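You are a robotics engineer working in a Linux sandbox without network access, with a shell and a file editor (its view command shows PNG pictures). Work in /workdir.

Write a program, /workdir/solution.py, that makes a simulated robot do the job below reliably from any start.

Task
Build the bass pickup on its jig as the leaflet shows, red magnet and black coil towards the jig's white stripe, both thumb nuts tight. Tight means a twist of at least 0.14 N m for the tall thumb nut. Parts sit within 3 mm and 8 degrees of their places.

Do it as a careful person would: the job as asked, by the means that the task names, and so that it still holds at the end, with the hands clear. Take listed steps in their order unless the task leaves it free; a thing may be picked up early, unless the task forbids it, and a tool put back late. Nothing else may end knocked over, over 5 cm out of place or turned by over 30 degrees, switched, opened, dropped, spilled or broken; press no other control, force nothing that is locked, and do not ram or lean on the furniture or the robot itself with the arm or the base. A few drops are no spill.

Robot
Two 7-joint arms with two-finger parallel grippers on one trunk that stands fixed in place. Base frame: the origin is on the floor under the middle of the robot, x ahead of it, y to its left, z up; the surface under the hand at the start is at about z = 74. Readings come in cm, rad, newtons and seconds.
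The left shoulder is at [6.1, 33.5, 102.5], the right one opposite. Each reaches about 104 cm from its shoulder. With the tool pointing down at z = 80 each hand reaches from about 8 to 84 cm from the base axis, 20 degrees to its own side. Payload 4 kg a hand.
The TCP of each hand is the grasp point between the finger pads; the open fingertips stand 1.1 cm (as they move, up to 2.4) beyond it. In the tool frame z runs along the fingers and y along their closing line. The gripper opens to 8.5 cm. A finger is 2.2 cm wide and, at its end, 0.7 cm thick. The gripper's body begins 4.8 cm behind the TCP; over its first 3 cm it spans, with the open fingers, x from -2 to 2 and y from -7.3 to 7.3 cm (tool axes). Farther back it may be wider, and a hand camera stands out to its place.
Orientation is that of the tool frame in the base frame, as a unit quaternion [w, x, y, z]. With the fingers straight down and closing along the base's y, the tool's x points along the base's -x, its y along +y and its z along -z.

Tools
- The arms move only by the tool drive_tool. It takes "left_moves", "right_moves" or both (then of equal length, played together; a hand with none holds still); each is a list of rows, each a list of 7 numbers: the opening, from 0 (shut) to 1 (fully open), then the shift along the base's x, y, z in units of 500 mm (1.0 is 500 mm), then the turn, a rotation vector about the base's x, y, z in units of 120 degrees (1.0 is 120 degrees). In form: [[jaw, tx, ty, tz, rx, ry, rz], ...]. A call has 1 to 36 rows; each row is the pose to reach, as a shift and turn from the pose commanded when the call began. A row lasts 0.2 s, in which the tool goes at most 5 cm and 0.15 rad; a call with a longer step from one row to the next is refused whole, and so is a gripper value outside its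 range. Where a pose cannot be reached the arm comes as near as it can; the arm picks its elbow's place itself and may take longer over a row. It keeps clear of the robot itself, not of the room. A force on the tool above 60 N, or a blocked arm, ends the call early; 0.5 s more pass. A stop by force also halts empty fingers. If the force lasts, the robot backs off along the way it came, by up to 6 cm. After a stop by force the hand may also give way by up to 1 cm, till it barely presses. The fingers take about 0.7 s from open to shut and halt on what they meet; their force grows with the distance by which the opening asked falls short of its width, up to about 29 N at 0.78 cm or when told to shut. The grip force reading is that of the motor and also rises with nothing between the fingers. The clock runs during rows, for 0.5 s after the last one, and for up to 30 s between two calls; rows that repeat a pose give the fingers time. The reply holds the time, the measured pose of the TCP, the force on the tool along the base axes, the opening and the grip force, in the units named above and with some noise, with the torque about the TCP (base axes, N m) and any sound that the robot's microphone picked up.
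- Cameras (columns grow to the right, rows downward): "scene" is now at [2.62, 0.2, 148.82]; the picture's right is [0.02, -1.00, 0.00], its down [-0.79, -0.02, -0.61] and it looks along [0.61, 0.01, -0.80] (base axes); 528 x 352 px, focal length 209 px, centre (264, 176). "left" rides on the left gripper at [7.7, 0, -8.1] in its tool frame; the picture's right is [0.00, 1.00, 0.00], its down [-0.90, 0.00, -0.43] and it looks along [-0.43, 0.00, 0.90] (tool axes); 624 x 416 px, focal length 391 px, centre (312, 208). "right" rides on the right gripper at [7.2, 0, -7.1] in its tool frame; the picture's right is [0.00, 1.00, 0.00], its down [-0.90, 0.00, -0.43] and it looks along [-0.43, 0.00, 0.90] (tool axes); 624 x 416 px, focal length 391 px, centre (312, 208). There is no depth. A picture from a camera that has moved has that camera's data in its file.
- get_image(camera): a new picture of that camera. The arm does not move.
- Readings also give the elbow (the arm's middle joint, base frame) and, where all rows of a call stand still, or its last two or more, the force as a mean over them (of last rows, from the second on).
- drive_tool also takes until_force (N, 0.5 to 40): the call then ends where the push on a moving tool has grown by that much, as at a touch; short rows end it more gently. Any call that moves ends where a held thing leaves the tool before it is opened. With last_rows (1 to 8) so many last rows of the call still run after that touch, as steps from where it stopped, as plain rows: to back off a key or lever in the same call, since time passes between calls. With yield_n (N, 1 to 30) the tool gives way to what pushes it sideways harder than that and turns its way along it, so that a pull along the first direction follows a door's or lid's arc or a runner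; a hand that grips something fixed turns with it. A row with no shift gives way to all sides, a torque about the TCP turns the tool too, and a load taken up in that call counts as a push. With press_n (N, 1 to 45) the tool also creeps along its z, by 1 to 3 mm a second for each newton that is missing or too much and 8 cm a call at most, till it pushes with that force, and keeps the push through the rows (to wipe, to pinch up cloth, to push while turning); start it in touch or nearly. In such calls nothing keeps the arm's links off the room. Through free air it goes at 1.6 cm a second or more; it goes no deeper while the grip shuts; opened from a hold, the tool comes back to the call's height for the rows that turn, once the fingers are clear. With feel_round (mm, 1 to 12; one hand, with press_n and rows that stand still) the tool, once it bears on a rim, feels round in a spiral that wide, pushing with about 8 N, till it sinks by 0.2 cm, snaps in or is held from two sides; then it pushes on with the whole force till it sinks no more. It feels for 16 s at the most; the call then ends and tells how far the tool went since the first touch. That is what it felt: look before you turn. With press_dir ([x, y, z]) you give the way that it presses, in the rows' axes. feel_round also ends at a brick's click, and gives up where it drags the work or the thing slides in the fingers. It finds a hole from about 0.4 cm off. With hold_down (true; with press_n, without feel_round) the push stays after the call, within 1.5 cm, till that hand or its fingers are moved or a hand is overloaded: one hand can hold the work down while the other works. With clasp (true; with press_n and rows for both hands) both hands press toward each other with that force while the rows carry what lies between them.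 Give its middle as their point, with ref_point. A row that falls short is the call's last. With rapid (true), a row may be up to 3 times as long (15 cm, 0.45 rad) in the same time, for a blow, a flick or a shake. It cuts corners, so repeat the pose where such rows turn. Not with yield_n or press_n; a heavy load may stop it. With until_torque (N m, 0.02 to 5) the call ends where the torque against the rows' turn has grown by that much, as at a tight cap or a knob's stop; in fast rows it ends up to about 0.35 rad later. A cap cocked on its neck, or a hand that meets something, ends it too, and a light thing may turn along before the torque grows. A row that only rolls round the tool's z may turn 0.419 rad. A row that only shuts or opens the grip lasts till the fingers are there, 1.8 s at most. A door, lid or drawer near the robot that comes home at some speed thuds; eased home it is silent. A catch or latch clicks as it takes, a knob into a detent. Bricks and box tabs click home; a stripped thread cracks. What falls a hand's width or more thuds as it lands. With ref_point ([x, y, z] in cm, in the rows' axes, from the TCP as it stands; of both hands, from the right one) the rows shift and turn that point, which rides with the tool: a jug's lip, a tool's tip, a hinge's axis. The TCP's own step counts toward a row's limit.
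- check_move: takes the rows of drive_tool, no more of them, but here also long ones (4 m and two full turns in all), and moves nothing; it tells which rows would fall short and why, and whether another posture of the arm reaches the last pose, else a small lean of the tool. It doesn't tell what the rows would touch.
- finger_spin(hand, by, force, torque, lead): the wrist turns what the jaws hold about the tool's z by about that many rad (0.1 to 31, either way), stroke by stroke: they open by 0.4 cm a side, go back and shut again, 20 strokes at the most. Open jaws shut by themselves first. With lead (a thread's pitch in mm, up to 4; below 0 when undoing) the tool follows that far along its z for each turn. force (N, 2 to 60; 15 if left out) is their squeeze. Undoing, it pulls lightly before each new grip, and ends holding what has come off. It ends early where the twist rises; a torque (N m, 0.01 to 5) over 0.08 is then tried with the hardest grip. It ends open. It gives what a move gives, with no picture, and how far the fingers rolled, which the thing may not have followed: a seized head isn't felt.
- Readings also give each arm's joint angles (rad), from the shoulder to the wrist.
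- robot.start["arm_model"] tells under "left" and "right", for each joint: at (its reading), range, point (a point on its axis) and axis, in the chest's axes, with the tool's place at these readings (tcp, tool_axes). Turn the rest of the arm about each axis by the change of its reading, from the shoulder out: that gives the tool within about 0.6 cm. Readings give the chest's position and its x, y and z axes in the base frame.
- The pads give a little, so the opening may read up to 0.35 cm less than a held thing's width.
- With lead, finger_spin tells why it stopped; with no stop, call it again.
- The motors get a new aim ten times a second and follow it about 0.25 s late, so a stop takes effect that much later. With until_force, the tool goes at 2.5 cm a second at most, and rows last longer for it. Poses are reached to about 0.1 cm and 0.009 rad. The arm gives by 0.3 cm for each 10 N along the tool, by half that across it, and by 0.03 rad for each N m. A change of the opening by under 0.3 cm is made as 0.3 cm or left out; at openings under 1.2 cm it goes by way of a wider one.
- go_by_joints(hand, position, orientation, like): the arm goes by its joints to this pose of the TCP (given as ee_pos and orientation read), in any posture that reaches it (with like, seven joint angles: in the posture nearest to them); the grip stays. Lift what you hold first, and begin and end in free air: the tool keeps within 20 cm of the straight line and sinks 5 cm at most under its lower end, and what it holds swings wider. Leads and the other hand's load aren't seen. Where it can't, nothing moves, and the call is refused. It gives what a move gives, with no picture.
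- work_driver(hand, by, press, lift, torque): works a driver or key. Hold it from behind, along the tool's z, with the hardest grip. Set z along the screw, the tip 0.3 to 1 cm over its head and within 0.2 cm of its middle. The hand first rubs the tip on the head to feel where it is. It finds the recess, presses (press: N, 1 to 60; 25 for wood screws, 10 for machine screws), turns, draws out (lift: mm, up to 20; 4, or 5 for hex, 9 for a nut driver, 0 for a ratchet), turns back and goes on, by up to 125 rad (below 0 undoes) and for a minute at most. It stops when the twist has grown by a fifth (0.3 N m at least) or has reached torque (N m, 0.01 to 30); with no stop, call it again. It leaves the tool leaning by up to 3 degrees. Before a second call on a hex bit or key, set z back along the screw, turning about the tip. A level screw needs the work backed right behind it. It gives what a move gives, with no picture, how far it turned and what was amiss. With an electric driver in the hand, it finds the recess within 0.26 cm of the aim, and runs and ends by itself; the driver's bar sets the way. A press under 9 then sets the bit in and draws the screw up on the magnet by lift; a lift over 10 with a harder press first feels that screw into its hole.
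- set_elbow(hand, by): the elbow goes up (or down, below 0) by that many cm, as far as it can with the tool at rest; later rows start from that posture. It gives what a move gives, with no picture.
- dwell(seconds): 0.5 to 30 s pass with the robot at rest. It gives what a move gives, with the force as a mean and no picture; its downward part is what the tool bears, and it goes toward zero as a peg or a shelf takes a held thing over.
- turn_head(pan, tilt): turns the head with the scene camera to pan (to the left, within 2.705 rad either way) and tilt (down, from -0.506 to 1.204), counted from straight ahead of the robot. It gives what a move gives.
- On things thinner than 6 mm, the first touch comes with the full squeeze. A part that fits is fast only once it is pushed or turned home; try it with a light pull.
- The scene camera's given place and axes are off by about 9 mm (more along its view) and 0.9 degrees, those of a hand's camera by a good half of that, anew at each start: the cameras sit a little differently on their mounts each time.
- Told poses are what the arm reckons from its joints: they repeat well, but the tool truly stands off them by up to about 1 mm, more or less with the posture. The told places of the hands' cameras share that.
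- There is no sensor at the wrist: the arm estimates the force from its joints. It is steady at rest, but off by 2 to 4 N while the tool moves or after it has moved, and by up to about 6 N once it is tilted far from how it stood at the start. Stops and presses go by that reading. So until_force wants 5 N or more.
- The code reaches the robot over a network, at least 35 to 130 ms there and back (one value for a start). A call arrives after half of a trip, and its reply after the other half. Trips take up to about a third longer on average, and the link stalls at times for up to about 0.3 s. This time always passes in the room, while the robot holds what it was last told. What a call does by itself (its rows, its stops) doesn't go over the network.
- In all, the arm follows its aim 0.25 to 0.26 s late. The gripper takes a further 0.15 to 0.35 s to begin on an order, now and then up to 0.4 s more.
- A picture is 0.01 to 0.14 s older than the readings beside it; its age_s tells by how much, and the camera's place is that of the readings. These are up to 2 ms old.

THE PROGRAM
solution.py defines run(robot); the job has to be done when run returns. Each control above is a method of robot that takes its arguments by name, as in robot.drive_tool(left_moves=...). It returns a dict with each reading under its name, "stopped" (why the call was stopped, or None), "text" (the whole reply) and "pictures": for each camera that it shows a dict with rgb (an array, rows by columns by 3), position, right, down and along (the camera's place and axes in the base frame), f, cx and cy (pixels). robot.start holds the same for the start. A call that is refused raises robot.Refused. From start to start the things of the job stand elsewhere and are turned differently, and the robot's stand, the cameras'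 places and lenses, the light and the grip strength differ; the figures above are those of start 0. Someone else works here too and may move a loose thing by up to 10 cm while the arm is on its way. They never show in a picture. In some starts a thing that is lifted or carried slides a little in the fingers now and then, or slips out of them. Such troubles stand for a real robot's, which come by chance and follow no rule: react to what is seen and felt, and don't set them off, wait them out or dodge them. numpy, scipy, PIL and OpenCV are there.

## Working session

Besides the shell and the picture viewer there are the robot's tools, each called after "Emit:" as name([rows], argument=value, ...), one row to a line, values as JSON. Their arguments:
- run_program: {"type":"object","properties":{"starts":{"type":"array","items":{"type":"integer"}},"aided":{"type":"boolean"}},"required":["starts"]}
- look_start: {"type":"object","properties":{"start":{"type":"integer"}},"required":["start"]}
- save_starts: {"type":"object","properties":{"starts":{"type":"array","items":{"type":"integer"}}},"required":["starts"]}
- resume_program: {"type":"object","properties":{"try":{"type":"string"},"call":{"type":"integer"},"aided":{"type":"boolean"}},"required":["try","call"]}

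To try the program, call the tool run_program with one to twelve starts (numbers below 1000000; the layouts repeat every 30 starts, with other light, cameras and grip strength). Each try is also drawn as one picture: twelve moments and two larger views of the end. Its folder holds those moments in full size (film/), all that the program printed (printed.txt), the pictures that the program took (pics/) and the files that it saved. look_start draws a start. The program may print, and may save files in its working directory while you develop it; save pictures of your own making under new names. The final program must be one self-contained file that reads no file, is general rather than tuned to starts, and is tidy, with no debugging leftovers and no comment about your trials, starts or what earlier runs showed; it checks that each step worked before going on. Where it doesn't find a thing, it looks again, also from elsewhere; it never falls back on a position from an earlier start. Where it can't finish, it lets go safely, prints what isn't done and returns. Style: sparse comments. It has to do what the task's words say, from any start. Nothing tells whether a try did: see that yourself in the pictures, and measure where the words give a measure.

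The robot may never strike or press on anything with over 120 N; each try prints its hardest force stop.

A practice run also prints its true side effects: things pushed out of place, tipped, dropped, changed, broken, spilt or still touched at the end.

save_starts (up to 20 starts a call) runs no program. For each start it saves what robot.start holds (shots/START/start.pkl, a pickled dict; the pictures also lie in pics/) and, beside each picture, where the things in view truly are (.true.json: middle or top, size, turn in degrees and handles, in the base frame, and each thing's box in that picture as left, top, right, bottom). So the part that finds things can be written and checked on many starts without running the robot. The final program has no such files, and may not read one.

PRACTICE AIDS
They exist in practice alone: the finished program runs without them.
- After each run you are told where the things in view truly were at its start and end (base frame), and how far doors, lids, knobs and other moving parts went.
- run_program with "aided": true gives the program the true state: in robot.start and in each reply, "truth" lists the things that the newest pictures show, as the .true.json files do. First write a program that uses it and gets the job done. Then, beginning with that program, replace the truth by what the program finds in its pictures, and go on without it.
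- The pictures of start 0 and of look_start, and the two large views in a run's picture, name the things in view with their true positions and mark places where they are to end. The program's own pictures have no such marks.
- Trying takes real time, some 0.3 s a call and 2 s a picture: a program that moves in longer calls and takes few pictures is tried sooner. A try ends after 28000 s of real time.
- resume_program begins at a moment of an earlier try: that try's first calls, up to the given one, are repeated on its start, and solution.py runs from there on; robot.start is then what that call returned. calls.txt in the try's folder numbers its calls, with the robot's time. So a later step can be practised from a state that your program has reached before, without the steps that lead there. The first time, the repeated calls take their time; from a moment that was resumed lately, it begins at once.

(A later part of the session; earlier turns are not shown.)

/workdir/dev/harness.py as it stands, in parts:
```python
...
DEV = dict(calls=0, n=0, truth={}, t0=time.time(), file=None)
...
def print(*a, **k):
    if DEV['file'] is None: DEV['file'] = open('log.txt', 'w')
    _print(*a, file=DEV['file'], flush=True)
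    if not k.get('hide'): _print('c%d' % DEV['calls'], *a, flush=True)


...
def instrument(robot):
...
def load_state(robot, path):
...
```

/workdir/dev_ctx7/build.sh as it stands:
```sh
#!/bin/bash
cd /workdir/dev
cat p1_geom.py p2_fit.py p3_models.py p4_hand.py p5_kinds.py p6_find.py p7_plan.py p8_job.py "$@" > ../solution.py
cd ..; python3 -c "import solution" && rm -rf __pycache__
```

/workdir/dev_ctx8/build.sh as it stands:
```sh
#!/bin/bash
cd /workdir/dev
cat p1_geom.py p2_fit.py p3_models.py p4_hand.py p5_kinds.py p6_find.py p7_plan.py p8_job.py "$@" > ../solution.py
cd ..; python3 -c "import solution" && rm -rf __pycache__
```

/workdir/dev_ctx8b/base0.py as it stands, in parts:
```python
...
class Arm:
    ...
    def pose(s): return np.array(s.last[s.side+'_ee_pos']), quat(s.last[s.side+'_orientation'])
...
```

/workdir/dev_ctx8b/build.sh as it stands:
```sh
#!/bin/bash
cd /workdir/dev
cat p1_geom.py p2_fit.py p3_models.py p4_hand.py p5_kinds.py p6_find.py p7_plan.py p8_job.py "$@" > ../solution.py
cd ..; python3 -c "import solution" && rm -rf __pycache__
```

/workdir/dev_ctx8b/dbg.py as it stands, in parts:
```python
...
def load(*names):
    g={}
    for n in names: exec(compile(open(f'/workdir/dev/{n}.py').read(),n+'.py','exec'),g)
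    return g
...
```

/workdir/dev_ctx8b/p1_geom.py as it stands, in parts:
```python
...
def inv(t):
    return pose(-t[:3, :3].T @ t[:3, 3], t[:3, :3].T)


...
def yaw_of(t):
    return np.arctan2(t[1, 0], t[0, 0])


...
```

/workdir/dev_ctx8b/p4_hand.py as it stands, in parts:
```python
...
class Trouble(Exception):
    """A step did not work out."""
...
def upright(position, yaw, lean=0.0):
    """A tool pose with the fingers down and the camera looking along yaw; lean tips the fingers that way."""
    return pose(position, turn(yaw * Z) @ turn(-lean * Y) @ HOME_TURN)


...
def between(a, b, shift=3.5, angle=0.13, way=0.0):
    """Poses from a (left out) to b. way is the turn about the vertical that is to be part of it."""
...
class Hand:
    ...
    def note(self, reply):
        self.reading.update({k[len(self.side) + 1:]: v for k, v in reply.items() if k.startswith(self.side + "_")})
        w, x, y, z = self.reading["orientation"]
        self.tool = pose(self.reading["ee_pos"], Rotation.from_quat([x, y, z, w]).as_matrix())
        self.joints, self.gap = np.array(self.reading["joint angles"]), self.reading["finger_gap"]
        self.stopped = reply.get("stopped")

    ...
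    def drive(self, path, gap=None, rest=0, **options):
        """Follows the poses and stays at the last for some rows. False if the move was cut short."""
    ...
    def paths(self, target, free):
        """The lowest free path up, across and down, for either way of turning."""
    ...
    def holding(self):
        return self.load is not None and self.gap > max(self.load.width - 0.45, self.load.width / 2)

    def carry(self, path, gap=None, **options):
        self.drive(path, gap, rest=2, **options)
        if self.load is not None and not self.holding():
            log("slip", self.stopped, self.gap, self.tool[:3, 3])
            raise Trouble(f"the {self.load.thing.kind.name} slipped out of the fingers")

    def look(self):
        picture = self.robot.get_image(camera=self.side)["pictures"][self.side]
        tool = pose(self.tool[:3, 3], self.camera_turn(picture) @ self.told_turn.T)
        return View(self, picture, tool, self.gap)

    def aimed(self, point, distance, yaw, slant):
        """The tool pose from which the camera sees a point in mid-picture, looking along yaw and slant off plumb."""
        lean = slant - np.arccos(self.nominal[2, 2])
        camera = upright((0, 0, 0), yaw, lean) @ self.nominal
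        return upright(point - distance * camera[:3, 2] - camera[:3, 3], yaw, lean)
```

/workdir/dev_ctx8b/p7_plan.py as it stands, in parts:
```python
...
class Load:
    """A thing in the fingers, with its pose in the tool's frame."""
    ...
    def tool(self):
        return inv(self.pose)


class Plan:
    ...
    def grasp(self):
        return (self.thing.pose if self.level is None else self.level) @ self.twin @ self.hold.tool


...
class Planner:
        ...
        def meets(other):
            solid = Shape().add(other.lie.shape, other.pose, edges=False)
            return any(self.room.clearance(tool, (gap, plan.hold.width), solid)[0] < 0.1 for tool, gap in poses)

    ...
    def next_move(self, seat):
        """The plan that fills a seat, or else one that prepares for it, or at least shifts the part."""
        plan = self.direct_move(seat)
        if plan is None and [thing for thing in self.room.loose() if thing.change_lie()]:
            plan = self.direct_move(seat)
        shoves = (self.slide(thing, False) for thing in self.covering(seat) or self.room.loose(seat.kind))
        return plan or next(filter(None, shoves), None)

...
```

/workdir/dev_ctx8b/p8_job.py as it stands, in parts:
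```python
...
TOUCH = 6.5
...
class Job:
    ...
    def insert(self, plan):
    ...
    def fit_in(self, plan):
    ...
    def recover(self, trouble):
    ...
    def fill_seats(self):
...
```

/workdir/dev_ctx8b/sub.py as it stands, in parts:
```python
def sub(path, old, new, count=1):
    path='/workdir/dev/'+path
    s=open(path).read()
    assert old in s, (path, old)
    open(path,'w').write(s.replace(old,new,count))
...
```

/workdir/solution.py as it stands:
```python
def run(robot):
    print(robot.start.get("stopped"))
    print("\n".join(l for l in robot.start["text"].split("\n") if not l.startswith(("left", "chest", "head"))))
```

```bash
cd /workdir; cp dev/final_v2.py solution.py; grep -n "carry(\|\.travel(\|\.glide(\|def go\b\|def go(" dev/p*.py; grep -n "def go(" -A32 dev/p8_job.py; sed -n 290,502p dev/p8_job.py; grep -n "^TOUCH\|^LEEWAY" dev/p*.py
```

```text
dev/p4_hand.py:222:                self.carry(path, gap)
dev/p4_hand.py:231:        if self.glide(target, free, gap, goal[0], LEEWAY):
dev/p4_hand.py:238:        self.carry(next(self.paths(back, free), None) or between(self.tool, high, 2.0) + between(high, back, 2.0), gap)
dev/p4_hand.py:239:        if self.glide(target, free, gap, goal[0], LEEWAY):
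dev/p4_hand.py:243:        if posture is not None and not self.glide(turned, free, gap, posture[0], 0.5):
dev/p4_hand.py:244:            self.carry(between(self.tool, pose(turned[:3, 3], self.tool[:3, :3]), 1.5), gap)
dev/p4_hand.py:247:        if not self.glide(target, free, gap, goal[0], np.inf):
dev/p4_hand.py:253:    def carry(self, path, gap=None, **options):
dev/p8_job.py:22:            hand.travel(upright((30, 38 * hand.sign, TABLE + 26), np.pi), self.room.free_for(hand, FULL_GAP), FULL_GAP)
dev/p8_job.py:25:    def go(self, hand, target, gap=None):
dev/p8_job.py:28:        hand.travel(target, self.room.free_for(hand, gap), gap)
dev/p8_job.py:259:        hand.carry(between(hand.tool, shifted(hand.tool, 1.2 * up), 0.4) + [shifted(hand.tool, 2.0 * up)])
dev/p8_job.py:346:            hand.carry(between(hand.tool, level, 0.3, 0.03) + between(level, lower, 0.3), until_force=TOUCH)
dev/p8_job.py:362:                hand.carry(between(hand.tool, shifted(goal, (drop or -0.15) * Z) @ load.tool, 0.1), until_force=TOUCH)
dev/p8_job.py:372:                hand.carry([hand.tool], press_n=8, feel_round=3, press_dir=[0, 0, -1])
dev/p8_job.py:378:            hand.carry(between(hand.tool, shifted(hand.tool, (kind.entry + 1 - height()) * Z), 0.3))
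dev/p8_job.py:403:        hand.carry(between(hand.tool, level, 0.3, 0.03) + between(level, shifted(level, -1.1 * Z), 0.3), until_force=TOUCH)
dev/p8_job.py:405:            hand.carry(between(hand.tool, shifted(goal, (drop - 0.03) * Z) @ load.tool, 0.08), until_force=TOUCH)
dev/p8_job.py:494:            hand.carry(between(hand.tool, down, 0.3), until_force=TOUCH)
25:    def go(self, hand, target, gap=None):
26-        self.park(self.left if hand is self.right else self.right)
27-        self.out = [hand]
28-        hand.travel(target, self.room.free_for(hand, gap), gap)
29-
30-    # ------------------------------------------------------------ looking
31-
32-    def view_of(self, hand, point, distance, ways):
33-        """A picture of a point from the first of the (yaw, slant) ways that the arm can take, or None."""
34-        free = self.room.free_for(hand, FULL_GAP, 1.5)
35-        for yaw, slant in ways:
36-            target = hand.aimed(np.asarray(point, float), distance, np.radians(yaw), slant)
37-            posture = hand.arm.posture(target)
38-            if posture is not None and posture[1] < 0.8 and free(target):
39-                try:
40-                    self.go(hand, target, FULL_GAP)
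41-                except Trouble:
42-                    log("no view")
43-                    continue
44-                return hand.look()
45-        return None
46-
47-    def views_round(self, point, distance, count=3):
48-        """Pictures of a point from different sides."""
49-        views = []
50-        for hand in sorted(self.hands, key=lambda hand: hand not in self.out):
51-            inward = np.degrees(np.arctan2(*(hand.arm.shoulder - point)[1::-1]))
52-            for yaws, slants in (((65, 45, 90), (0.45, 0.25, 0)), ((-65, -45, -90), (0.45, 0.25, 0)),
53-                                 ((0, 25, -25), (0.1, -0.2, -0.45))):
54-                if len(views) < count:
55-                    view = self.view_of(hand, point, distance, [(inward + yaw, slant) for slant in slants for yaw in yaws])
56-                    views += [view] * (view is not None)
57-            if len(views) >= 2:
        ray = unit(held[:3, 3] - view.camera[:3, 3])
        end_on = load.thing.lie.round and abs(ray @ held[:3, 2]) > 0.75
        if end_on:
            # A round part seen end-on does not show its depth, so one that has slid has to be taken anew.
            held, shifts, turns = view.tool @ load.taken, (0.07, 0.05, 0.07), (0.01, 0.015, 0.01)
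            slides = [shifted(held, d * np.cross(ray, view.tool[:3, 1])) for d in (-0.8, -0.5, -0.25, 0.25, 0.5, 0.8)]
        else:
            shifts = (0.25, 0.06, 0.15) if wide else (0.12, 0.05, 0.08)
            turns = (0.012, 0.08, 0.012) if wide else (0.008, 0.04, 0.008)
            turns = (0.05, turns[1], turns[1]) if load.thing.kind is PLATE else turns
            steps = [pose(d * axis) for d in (-0.7, 0.7) for axis in (X, Z)]
            steps += [pose(rotation=turn(a * Y)) for a in (-0.4, -0.2, 0.2, 0.4)]
            slides = [pads @ step @ inv(pads) @ held for step in steps]
        doubt, sigmas = turned_doubt(view.tool, shifts, turns), MEDIUM if end_on else COARSE
        best = fit(shape, held, [view], doubt, sigmas if wide else MEDIUM)
        for start in slides if wide or end_on or best.score < load.score - 0.1 else ():
            other = fit(shape, start, [view], doubt, sigmas)
            if other.score > best.score + 0.06 and other.seen > 0.7 * best.seen:
                best = other
        log("load", best.score, best.seen, difference(inv(view.tool) @ best.pose, inv(view.tool) @ held), end_on)
        load.pose, load.score = inv(view.tool) @ best.pose, best.score
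        if best.score < 0.3 or end_on and np.linalg.norm(best.pose[:3, 3] - held[:3, 3]) > 0.22:
            log("askew", views=[view], items=[(shape, best.pose)])
            raise Trouble(f"the {load.thing.kind.name} sits askew in the fingers")

    def see_base(self, hand, view, base):
        """How the thing that takes the load stands off its own seat, as this view shows it."""
        screen = self.room.solids([base, hand.load.thing], furniture=False)
        screen.add(hand.load.thing.lie.shape, view.tool @ hand.load.pose, edges=False)
        doubt = (0.15, 0.15, 0.03, 0.002, 0.002, 0.01)
        result = fit(base.lie.shape, base.pose, [view], doubt, MEDIUM, screen)
        for along in (-0.3, 0.3) if result.score < 0.65 else ():
            other = fit(base.lie.shape, base.pose @ pose(along * X), [view], doubt, MEDIUM, screen, base.pose)
            result = other if other.score > result.score + 0.04 else result
        if result.score < 0.36:
            raise Trouble(f"the {base.kind.name} is not to be seen in its place")
        seat = base.seat.pose
        t = flat(*result.pose[:3, 3], yaw_of(seat) + wrap(yaw_of(result.pose) - yaw_of(seat), np.pi))
        log("base", result.score, result.seen, difference(t, seat), views=[view], items=[(hand.load.thing.lie.shape, view.tool @ hand.load.pose, None), (base.lie.shape, result.pose, screen)])
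        return t @ inv(seat)

    def align(self, plan):
        """Brings the load just over its seat, by what one picture shows of both, and returns the goal."""
        hand, load, kind = plan.hand, plan.hand.load, plan.thing.kind
        height = kind.entry + 1.2 + 0.08 * kind.upright.radius
        self.go(hand, shifted(plan.goal, height * Z) @ load.tool)
        for k in range(4):
            view = hand.look()
            self.see_load(hand, view, k == 0)
            goal = self.see_base(hand, view, plan.seat.base.thing) @ plan.goal
            error = difference(shifted(goal, height * Z), view.tool @ load.pose)
            log("error", error)
            if k and np.linalg.norm(error[:2]) < 0.07 and np.linalg.norm(error[3:]) * kind.upright.radius < 0.08:
                break
            level, height = shifted(goal, height * Z) @ load.tool, kind.entry + 0.3
            lower = shifted(goal, height * Z) @ load.tool
            hand.carry(between(hand.tool, level, 0.3, 0.03) + between(level, lower, 0.3), until_force=TOUCH)
        return goal

    def insert(self, plan):
        hand, load, kind = plan.hand, plan.hand.load, plan.thing.kind

        def height():
            # A held bar hardly shows its depth, so it counts as no higher than it was taken.
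            poses = (load.pose, load.taken) if kind in (RED, BLUE) else (load.pose,)
            return min((hand.tool @ t)[2, 3] for t in poses) - goal[2, 3]

        for _ in range(1 if kind.upright.round else 3):
            goal = self.align(plan)
            drop = self.planner.least_drop(goal @ load.tool, load.width, kind.drop, self.room.solids([load.thing]))
            drop = plan.drop if drop is None else drop
            for feelings in range(3):
                hand.carry(between(hand.tool, shifted(goal, (drop or -0.15) * Z) @ load.tool, 0.1), until_force=TOUCH)
                log("descent", bool(hand.stopped), height(), drop, difference(goal, hand.tool @ load.pose)[[0, 1, 3, 4, 5]], hand.reading["force"])
                before = height()
                if before < max(drop + 0.2, kind.falls_home):
                    if kind is COVER and before > 0.08:
                        self.wiggle(hand)
                        log("wiggled", height(), difference(goal, hand.tool @ load.pose))
                    return
                if feelings == 2:
                    break
                hand.carry([hand.tool], press_n=8, feel_round=3, press_dir=[0, 0, -1])
                log("felt", hand.stopped, height(), difference(goal, hand.tool @ load.pose)[[0, 1, 3, 4, 5]])
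                if height() > before - 0.12:
                    break
                self.see_load(hand, hand.look(), False)
                goal = shifted(goal, ((hand.tool @ load.pose)[:3, 3] - goal[:3, 3]) * (1, 1, 0))
            hand.carry(between(hand.tool, shifted(hand.tool, (kind.entry + 1 - height()) * Z), 0.3))
        raise Trouble(f"the {kind.name} does not go into its place")

    @staticmethod
    def wiggle(hand):
        """Works a part down with a light push and small circles."""
        steps = [(0.12 * np.cos(a), 0.12 * np.sin(a), 0, 0, 0, 0.015 * np.sin(a / 3)) for a in np.arange(30) * np.pi / 5]
        path = [nudged(hand.tool, np.array(step)) for step in steps] + [hand.tool]
        hand.drive(path, rest=2, press_n=12, press_dir=[0, 0, -1])

    @staticmethod
    def release(hand):
        load, hand.load, up = hand.load, None, way_out(hand.tool)
        hand.drive([hand.tool], load.width + RELEASE, rest=2)
        hand.drive(between(hand.tool, shifted(hand.tool, 2.5 * up), 0.5) + [shifted(hand.tool, 2.5 * up + 1.5 * Z)], rest=1)

    def set_down(self, hand, goal, drop, look):
        """Puts the load on the table. False if it met something on the way down."""
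        load = hand.load
        self.go(hand, shifted(goal, (drop + 1.5) * Z) @ load.tool)
        if look:
            view = hand.look()
            self.see_load(hand, view, True)
            log("held", views=[view], items=[(load.thing.lie.shape, view.tool @ load.pose)])
        level = shifted(goal, (drop + 1.5) * Z) @ load.tool
        hand.carry(between(hand.tool, level, 0.3, 0.03) + between(level, shifted(level, -1.1 * Z), 0.3), until_force=TOUCH)
        if not hand.stopped:
            hand.carry(between(hand.tool, shifted(goal, (drop - 0.03) * Z) @ load.tool, 0.08), until_force=TOUCH)
        height = (hand.tool @ load.pose)[2, 3] - goal[2, 3]
        log("set down", bool(hand.stopped), difference(goal, hand.tool @ load.pose), hand.reading["force"])
        load.thing.pose = self.room.settled(load.thing.lie, goal)
        self.release(hand)
        return height < drop + 0.4

    def reach_for(self, seat, hold):
        """A hand, and its pose, for a hold on a seated part."""
        place = seat.pose if seat.thing is None else seat.thing.pose
        tools = [place @ twin @ hold for twin in seat.kind.upright.twins[::3] + [flat(0, 0, 0, np.pi)]]
        options = [(twist(hand, tool) + 0.6 * (hand is self.left), (hand, tool)) for hand in self.hands for tool in tools]
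        best = cheapest(options, lambda option: (strain := workable(*option)) is not None and (strain, None) or None)
        if best is None:
            raise Trouble(f"no hand reaches the {seat.kind.name}")
        return best[1]

    def press(self, seat):
        """Presses a part home with shut fingers. Returns the hand, and how far the part still stands proud."""
        hand, tool = self.reach_for(seat, upright((0, 0, seat.kind.upright.top + tip(0)), 0))
        self.go(hand, shifted(tool, 4.5 * Z), 0)
        over = shifted(tool, 1.5 * Z)
        hand.drive(between(hand.tool, over, 0.4) + between(over, shifted(tool, -0.6 * Z), 0.1), until_force=10)
        log("pressed", seat.kind.name, hand.tool[2, 3] - tool[2, 3], bool(hand.stopped), hand.reading["force"])
        if hand.stopped and (hand.tool[2, 3] - tool[2, 3] > 0.15 or seat.kind is COVER):
            self.wiggle(hand)
            log("wiggled", hand.tool[2, 3] - tool[2, 3])
        height = hand.tool[2, 3] - tool[2, 3]
        hand.move(shifted(hand.tool, 4 * Z), shift=1.0)
        return hand, height

    def carry_out(self, plan):
        log("PLAN", plan.thing.kind.name, plan.thing.position, "seat" if plan.seat else "slide" if plan.level is not None else "turn" if plan.lie is not plan.thing.lie else "aside", plan.hand.side, plan.cost, np.degrees(angle_between(plan.grasp[:3, 2], -Z)), plan.hold.width, plan.opening, plan.drop, state=self)
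        self.doubts = [plan.thing.position]
        if not self.inspect(plan):
            return
        if plan.level is not None:
            self.slide(plan)
        elif self.pick(plan):
            (self.lay if plan.seat is None else self.fit_in)(plan)

    def attempt(self, plan):
        """Carries a plan out. If it fails, its poses count against them in later plans."""
        grasp = plan.grasp
        try:
            self.carry_out(plan)
        except Trouble:
            plan.hand.failures += [grasp] + [plan.goal @ plan.hold.tool] * plan.hand.holding()
            raise

    def lay(self, plan):
        thing, load, goal, turning = plan.thing, plan.hand.load, plan.goal, plan.lie is not plan.thing.lie
        if turning:
            load.pose = load.taken = load.pose @ thing.lie.rest
            goal, thing.pose, thing.lie = goal @ thing.lie.rest, thing.pose @ thing.lie.rest, plan.lie
        source, thing.moves = thing.position, thing.moves + 1
        self.doubts.append(goal[:3, 3])
        if not self.set_down(plan.hand, goal, plan.drop, turning):
            raise Trouble(f"the {thing.kind.name} met something as it was put down")
        if self.room.on_jig(source) and self.seats[0].thing is not None:
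            self.look_again(self.room.jig.position)

    def fit_in(self, plan):
        self.doubts = [plan.seat.position]
        self.insert(plan)
        plan.seat.fill(plan.thing, plan.goal)
        self.release(plan.hand)
        views = self.check(plan.seat, plan.hand)
        if not views:
            raise Trouble(f"the {plan.thing.kind.name} is not home")
        for seat in self.seats:
            if seat is not plan.seat and self.seems_gone(seat, views):
                raise Trouble(f"the {seat.kind.name} has left its place")

    def empty_hand(self, hand):
        """Puts down what a hand still holds, or notes where it lost it, and backs off."""
        load = hand.load
        for attempt in range(3):
            if not hand.holding():
                break
            goals = self.planner.free_spots(load.thing)[8 * attempt:] + [(9.0, load.thing.pose)]
            place = self.planner.best_place(hand, load, hand.tool, goals, 0.8, self.room.solids([load.thing]))
            with contextlib.suppress(Trouble):
                if place is not None:
                    self.set_down(hand, place[1], place[2] or -0.6, False)
                    self.doubts.append(load.thing.position)
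                    return
        if hand.holding():
            down = shifted(hand.tool, (self.room.table - hand.tool[2, 3]) * Z)
            hand.carry(between(hand.tool, down, 0.3), until_force=TOUCH)
        if load is not None:
            self.doubts = [(hand.tool @ load.pose)[:3, 3]]
            self.lose(load.thing, self.doubts[0])
            if hand.holding():
                self.release(hand)
            hand.load = None
        hand.move(shifted(hand.tool, 4 * Z), shift=0.8)

dev/p4_hand.py:11:LEEWAY = 1.5
dev/p8_job.py:5:TOUCH = 6.5
```

```bash
cd /workdir; cat runs/0[23]*/log.txt 2>/dev/null | grep -a "via clearing" | sed -E 's/^c[0-9]+ //; s/\[.*//; s/row [0-9]+/row N/' | sort | uniq -c | sort -rn | head; echo; cat runs/0[23]*/log.txt | grep -a " slip " | sed -E 's/^c[0-9]+ //; s/\[.*//; s/row [0-9]+/row N/; s/the commanded pose is now the measured one//' | sort | uniq -c | sort -rn | head -20; grep -n "class Load" -A12 dev/p4_hand.py; grep -a "STOPPED" runs/037_start259/log.txt | sed -E 's/^c[0-9]+ //; s/\[.*//; s/row [0-9]+/row N/' | cut -c1-150 | sort | uniq -c | sort -rn | head; python3 -c "
import solution as s
for k in s.PARTS: print(k.name, k.upright.radius)
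"; rm -rf __pycache__
```

```text
    227 via clearing right False None 
     98 via clearing left False None 
     40 via clearing right False False None 
     20 via clearing left False False None 
     16 via clearing left True None 
     11 via clearing right True None 
      7 via clearing right False 1.16 None 
      4 via clearing right False 1.12 None 
      4 via clearing right False 1.10 None 
      3 via clearing right False 1.19 None 

     42 slip None 0.00 
     16 slip stopped in row N (right hand): the held thing left the tool;  0.00 
      4 slip stopped in row N (left hand): the held thing left the tool;  0.00 
      1 slip stopped in row N (right hand): the held thing left the tool;  2.19 
      1 slip stopped in row N (right hand): the held thing left the tool;  1.39 
      1 slip stopped in row N (right hand): the held thing left the tool;  0.21 
      1 slip None 0.81 
      1 slip None 0.40 
      4 STOPPED finger_spin the twist at the wrist rose to the torque asked for 
      2 STOPPED drive_tool stopped in row N (right hand): the held thing left the tool; the commanded pose is now the measured one 
      2 STOPPED drive_tool stopped in row N (right hand): the force on the tool changed by as much as was asked; the commanded pose now lies on the row's line
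base plate 7.467947506982302
cover 7.171674014012718
black coil 4.9
cream coil 4.9
red magnet 3.739197774924456
blue magnet 3.739197774924456
thumb nut 0.98
pole piece 0.47000000000000003
```

```bash
cd /workdir; grep -a "via clearing.*stopped" runs/0[0-3]*/log.txt | cut -c1-260 | head -20; grep -n "Load" dev/p4_hand.py dev/p3_models.py dev/p6_find.py dev/p7_plan.py | head; grep -n "class Load" -A10 dev/p*.py; cat dev/sub.py | head -20
```

```text
dev/p7_plan.py:285:class Load:
dev/p7_plan.py:285:class Load:
dev/p7_plan.py-286-    """A thing in the fingers, with its pose in the tool's frame."""
dev/p7_plan.py-287-
dev/p7_plan.py-288-    def __init__(self, thing, t, width):
dev/p7_plan.py-289-        self.thing, self.pose, self.width = thing, t, width
dev/p7_plan.py-290-        self.taken, self.score = t, 1.0
dev/p7_plan.py-291-
dev/p7_plan.py-292-    @property
dev/p7_plan.py-293-    def tool(self):
dev/p7_plan.py-294-        return inv(self.pose)
dev/p7_plan.py-295-
def sub(path, old, new, count=1):
    path='/workdir/dev/'+path
    s=open(path).read()
    assert old in s, (path, old)
    open(path,'w').write(s.replace(old,new,count))
def between(path, first, last, new):
    """replace from the start of `first` up to (not including) `last`"""
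    path='/workdir/dev/'+path
    s=open(path).read()
    a=s.index(first); b=s.index(last,a) if last else len(s)
    open(path,'w').write(s[:a]+new+s[b:])
```

```bash
cd /workdir; cp -r dev dev_ctx9; cat dev/resume.py; ls runs/037_start259/states | sort -n | head -5; grep -a -n "PLAN\|gripped\|descended" runs/037_start259/log.txt | head -4 | cut -c1-220; sed -n 56,66p runs/037_start259/calls.txt; python3 - <<'E'
import sys; sys.path.insert(0,'/workdir/dev')
from sub import sub
sub('p7_plan.py', "        self.taken, self.score = t, 1.0\n", "        self.taken, self.score, self.caught = t, 1.0, False\n")
sub('p4_hand.py', "                self.carry(path, gap)\n                return self.near", "                self.cross(path, gap)\n                return self.near")
sub('p4_hand.py', "        self.carry(next(self.paths(back, free), None)", "        self.cross(next(self.paths(back, free), None)")
sub('p4_hand.py', "            self.carry(between(self.tool, pose(turned[:3, 3], self.tool[:3, :3]), 1.5), gap)", "            self.cross(between(self.tool, pose(turned[:3, 3], self.tool[:3, :3]), 1.5), gap)")
sub('p4_hand.py', """slipped out of the fingers")

    def look(self):""", """slipped out of the fingers")

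    def cross(self, path, gap):
        \"\"\"Moves through free air. A long load may droop, so it goes gently, and none is forced past what it meets.\"\"\"
        long = self.load is not None and self.load.thing.kind.upright.radius > 6
        self.carry(path, gap, **({"until_force": 15} if long else {}))
        if self.load is not None and self.stopped:
            self.load.caught = True
            raise Trouble(f"the {self.load.thing.kind.name} met something on its way")

    def look(self):""")
sub('p8_job.py', "            if not hand.holding():\n                break\n            goals", "            if not hand.holding() or load.caught:\n                break\n            goals")
sub('p8_job.py', "            hand.carry(between(hand.tool, down, 0.3), until_force=TOUCH)", "            hand.drive(between(hand.tool, down, 0.3), rest=2, until_force=TOUCH)")
E
diff -r dev dev_ctx9 -x __pycache__ | head -70
```

```text
def run(robot):
    instrument(robot)
    job = load_state(robot, STATE)
    DEV['limit'] = DEV['calls'] + LIMIT
    try:
        for seat in 5 * job.seats[-2:]:
            job.fill_seats()
            if job.tight[seat] < 2:
                try:
                    job.tighten(seat)
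                except Trouble as trouble:
                    job.recover(trouble)
    except TimeoutError:
        pass
    print([s.thing is not None for s in job.seats])
56.pkl
74.pkl
96.pkl
119.pkl
141.pkl
34:c56 PLAN base plate [52.36 10.26 75.27] seat right 0.01 6.82 0.38 2.18 0.00 
36:c61 descended [0.02 0.05 0.07|0.003 -0.002 0.004] False 2.16 
37:c62 gripped 0.40 0.38 29.10 [-1.10 -0.10 1.90] 
47:c74 PLAN red magnet [63.91  8.73 74.78] seat right 0.30 0.02 1.08 2.88 0.00 
56 108.9 s get_image
57 142.1 s drive_tool
58 142.2 s get_image
59 143.8 s drive_tool
60 143.9 s get_image
61 148.1 s drive_tool
62 149.5 s drive_tool
63 151.3 s drive_tool
64 154.8 s drive_tool
65 154.8 s get_image
66 157.7 s drive_tool
diff -r -x __pycache__ dev/p4_hand.py dev_ctx9/p4_hand.py
222c222
<                 self.cross(path, gap)
---
>                 self.carry(path, gap)
238c238
<         self.cross(next(self.paths(back, free), None) or between(self.tool, high, 2.0) + between(high, back, 2.0), gap)
---
>         self.carry(next(self.paths(back, free), None) or between(self.tool, high, 2.0) + between(high, back, 2.0), gap)
244c244
<             self.cross(between(self.tool, pose(turned[:3, 3], self.tool[:3, :3]), 1.5), gap)
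---
>             self.carry(between(self.tool, pose(turned[:3, 3], self.tool[:3, :3]), 1.5), gap)
258,265d257
< 
<     def cross(self, path, gap):
<         """Moves through free air. A long load may droop, so it goes gently, and none is forced past what it meets."""
<         long = self.load is not None and self.load.thing.kind.upright.radius > 6
<         self.carry(path, gap, **({"until_force": 15} if long else {}))
<         if self.load is not None and self.stopped:
<             self.load.caught = True
<             raise Trouble(f"the {self.load.thing.kind.name} met something on its way")
diff -r -x __pycache__ dev/p7_plan.py dev_ctx9/p7_plan.py
290c290
<         self.taken, self.score, self.caught = t, 1.0, False
---
>         self.taken, self.score = t, 1.0
diff -r -x __pycache__ dev/p8_job.py dev_ctx9/p8_job.py
483c483
<             if not hand.holding() or load.caught:
---
>             if not hand.holding():
494c494
<             hand.drive(between(hand.tool, down, 0.3), rest=2, until_force=TOUCH)
---
>             hand.carry(between(hand.tool, down, 0.3), until_force=TOUCH)
```

```bash
cd /workdir; cat > dev/resume_hang.py <<'E'


def run(robot):
    instrument(robot)
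    job = load_state(robot, '/workdir/runs/037_start259/states/56.pkl')
    DEV['limit'] = DEV['calls'] + 75
    plan = job.planner.next_move(job.seats[0])
    hand, thing = plan.hand, plan.thing
    print('plan', hand.side, plan.grasp[:3, 3], yaw_of(plan.grasp))
    for h in job.hands: h.note(robot.start)
    print('now', hand.tool[:3, 3], yaw_of(hand.tool), hand.gap)
    hand.jaw = 0
    thing.pose = thing.pose @ plan.twin
    hand.load = Load(thing, inv(plan.hold.tool), 0.39)
    job.out = [hand]
    try:
        try:
            job.fit_in(plan)
        except Trouble as trouble:
            print('force', hand.reading['force'], hand.stopped)
            job.recover(trouble)
        job.fill_seats()
    except TimeoutError:
        pass
    print([s.thing is not None for s in job.seats])
E
bash dev/build.sh harness.py resume_hang.py
```

```text
(no output)
```

Emit:
resume_program(try="036_start259", call=64, aided=true)

```text
start 259: the program ran to its end; ended at 281 s after 75 calls; force stops 0; side effects: none; picture: runs/044_start259/film.png
truly, at the start (base frame, cm): brass base plate middle [52.4, 10.0, 76.8], turned 102.0 degrees; red bar magnet middle [63.9, 8.7, 75.3], turned 72.0 degrees; black coil middle [47.2, -16.2, 75.1], turned -105.0 degrees; pole piece middle [46.5, -4.6, 75.2], turned 28.0 degrees; pole piece middle [46.7, -8.2, 75.2], turned -34.0 degrees; pole piece middle [67.4, -27.4, 76.0], turned -153.0 degrees; pole piece middle [37.5, -22.9, 75.2], turned 109.0 degrees; blue bar magnet middle [72.0, -6.7, 74.5], turned -27.0 degrees; cream coil middle [64.0, -20.2, 75.5], turned 85.0 degrees; pole piece middle [41.6, -41.2, 75.2], turned -55.0 degrees; pole piece middle [60.4, -17.7, 75.2], turned 94.0 degrees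; pole piece middle [39.8, -36.4, 75.2], turned 22.0 degrees; pole piece middle [43.0, -30.6, 75.2], turned -171.0 degrees; pickup cover middle [36.6, 20.4, 76.1], turned 121.0 degrees; tall thumb nut middle [43.1, 1.2, 74.8], turned -65.0 degrees; tall thumb nut middle [72.8, -20.2, 74.8], turned 37.0 degrees
truly, at the end (base frame, cm): brass base plate middle [56.6, -6.0, 76.8], turned 90.0 degrees; red bar magnet middle [55.4, -5.9, 75.9], turned 90.0 degrees; black coil middle [47.2, -16.2, 75.1], turned -105.0 degrees; pole piece middle [46.5, -4.6, 75.2], turned 28.0 degrees; pole piece middle [46.7, -8.2, 75.2], turned -34.0 degrees; blue bar magnet middle [57.8, -6.0, 75.9], turned -90.0 degrees; cream coil middle [64.0, -20.2, 75.5], turned 85.0 degrees; pole piece middle [60.4, -17.7, 75.2], turned 94.0 degrees; pickup cover middle [36.6, 20.4, 76.1], turned 121.0 degrees; tall thumb nut middle [43.1, 1.2, 74.8], turned -65.0 degrees; tall thumb nut middle [72.8, -20.2, 74.8], turned 37.0 degrees; cover board middle [52.0, 16.4, 74.7], turned -84.0 degrees; pole piece board middle [58.6, -27.5, 74.8], turned -90.0 degrees; new valve middle [55.4, 49.7, 83.6], turned -90.0 degrees; burnt valve middle [56.6, 35.5, 79.1], turned -90.0 degrees; leaflet middle [87.0, -6.0, 87.3], turned -90.0 degrees
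c56 plan right [50.36 13.83 78.76] 0.4688790772424775
c56 now [51.92 10.36 84.88] 0.2945429467633197 0.36
c57 force [-0.1, -1.3, 1.9] stopped in row 2 (right hand): the force on the tool changed by as much as was asked; the commanded pose now lies on the row's line, as far along as the tool got
c57 the base plate met something on its way; looking again
c132 [True, True, True, False, False, False, False, False, False, False, False, False, False, False, False, False]
```

```bash
cd /workdir; python3 dev/final.py; cp solution.py dev/final_v3.py; diff dev/final_v2.py solution.py; python3 -c "import solution"; rm -rf __pycache__; grep -n "log(\|DEV\|truth\|open(" solution.py | head; awk 'length>130' solution.py | wc -l
```

```text
unused in wooden {'light'}
unused in brassy {'light'}
unused in coppery {'yellow'}
once: [] []
attrs never read: []
lines 2331 long []
758c758
<                 self.carry(path, gap)
---
>                 self.cross(path, gap)
773c773
<         self.carry(next(self.paths(back, free), None) or between(self.tool, high, 2.0) + between(high, back, 2.0), gap)
---
>         self.cross(next(self.paths(back, free), None) or between(self.tool, high, 2.0) + between(high, back, 2.0), gap)
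779c779
<             self.carry(between(self.tool, pose(turned[:3, 3], self.tool[:3, :3]), 1.5), gap)
---
>             self.cross(between(self.tool, pose(turned[:3, 3], self.tool[:3, :3]), 1.5), gap)
791a792,799
>     def cross(self, path, gap):
>         """Moves through free air. A long load may droop, so it goes gently, and none is forced past what it meets."""
>         long = self.load is not None and self.load.thing.kind.upright.radius > 6
>         self.carry(path, gap, **({"until_force": 15} if long else {}))
>         if self.load is not None and self.stopped:
>             self.load.caught = True
>             raise Trouble(f"the {self.load.thing.kind.name} met something on its way")
> 
1473c1481
<         self.taken, self.score = t, 1.0
---
>         self.taken, self.score, self.caught = t, 1.0, False
2198c2206
<             if not hand.holding():
---
>             if not hand.holding() or load.caught:
2209c2217
<             hand.carry(between(hand.tool, down, 0.3), until_force=TOUCH)
---
>             hand.drive(between(hand.tool, down, 0.3), rest=2, until_force=TOUCH)
234:        greys = self.sample[np.abs(np.diff(np.log(self.sample / self.hand.grey))).max(1) < 0.09]
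275:        level = np.log((rgb[..., :3] + 3) / self.hand.grey)
303:    hue = np.diff(np.log(sample))
933:    rough = cv2.morphologyEx(np.log(light + 0.1), cv2.MORPH_GRADIENT, np.ones((5, 5))) > 0.22
1319:        return np.exp(np.log(0.02 + (sums[0] + 0.18 * (counts - sums[1])) / counts).mean())
0
```

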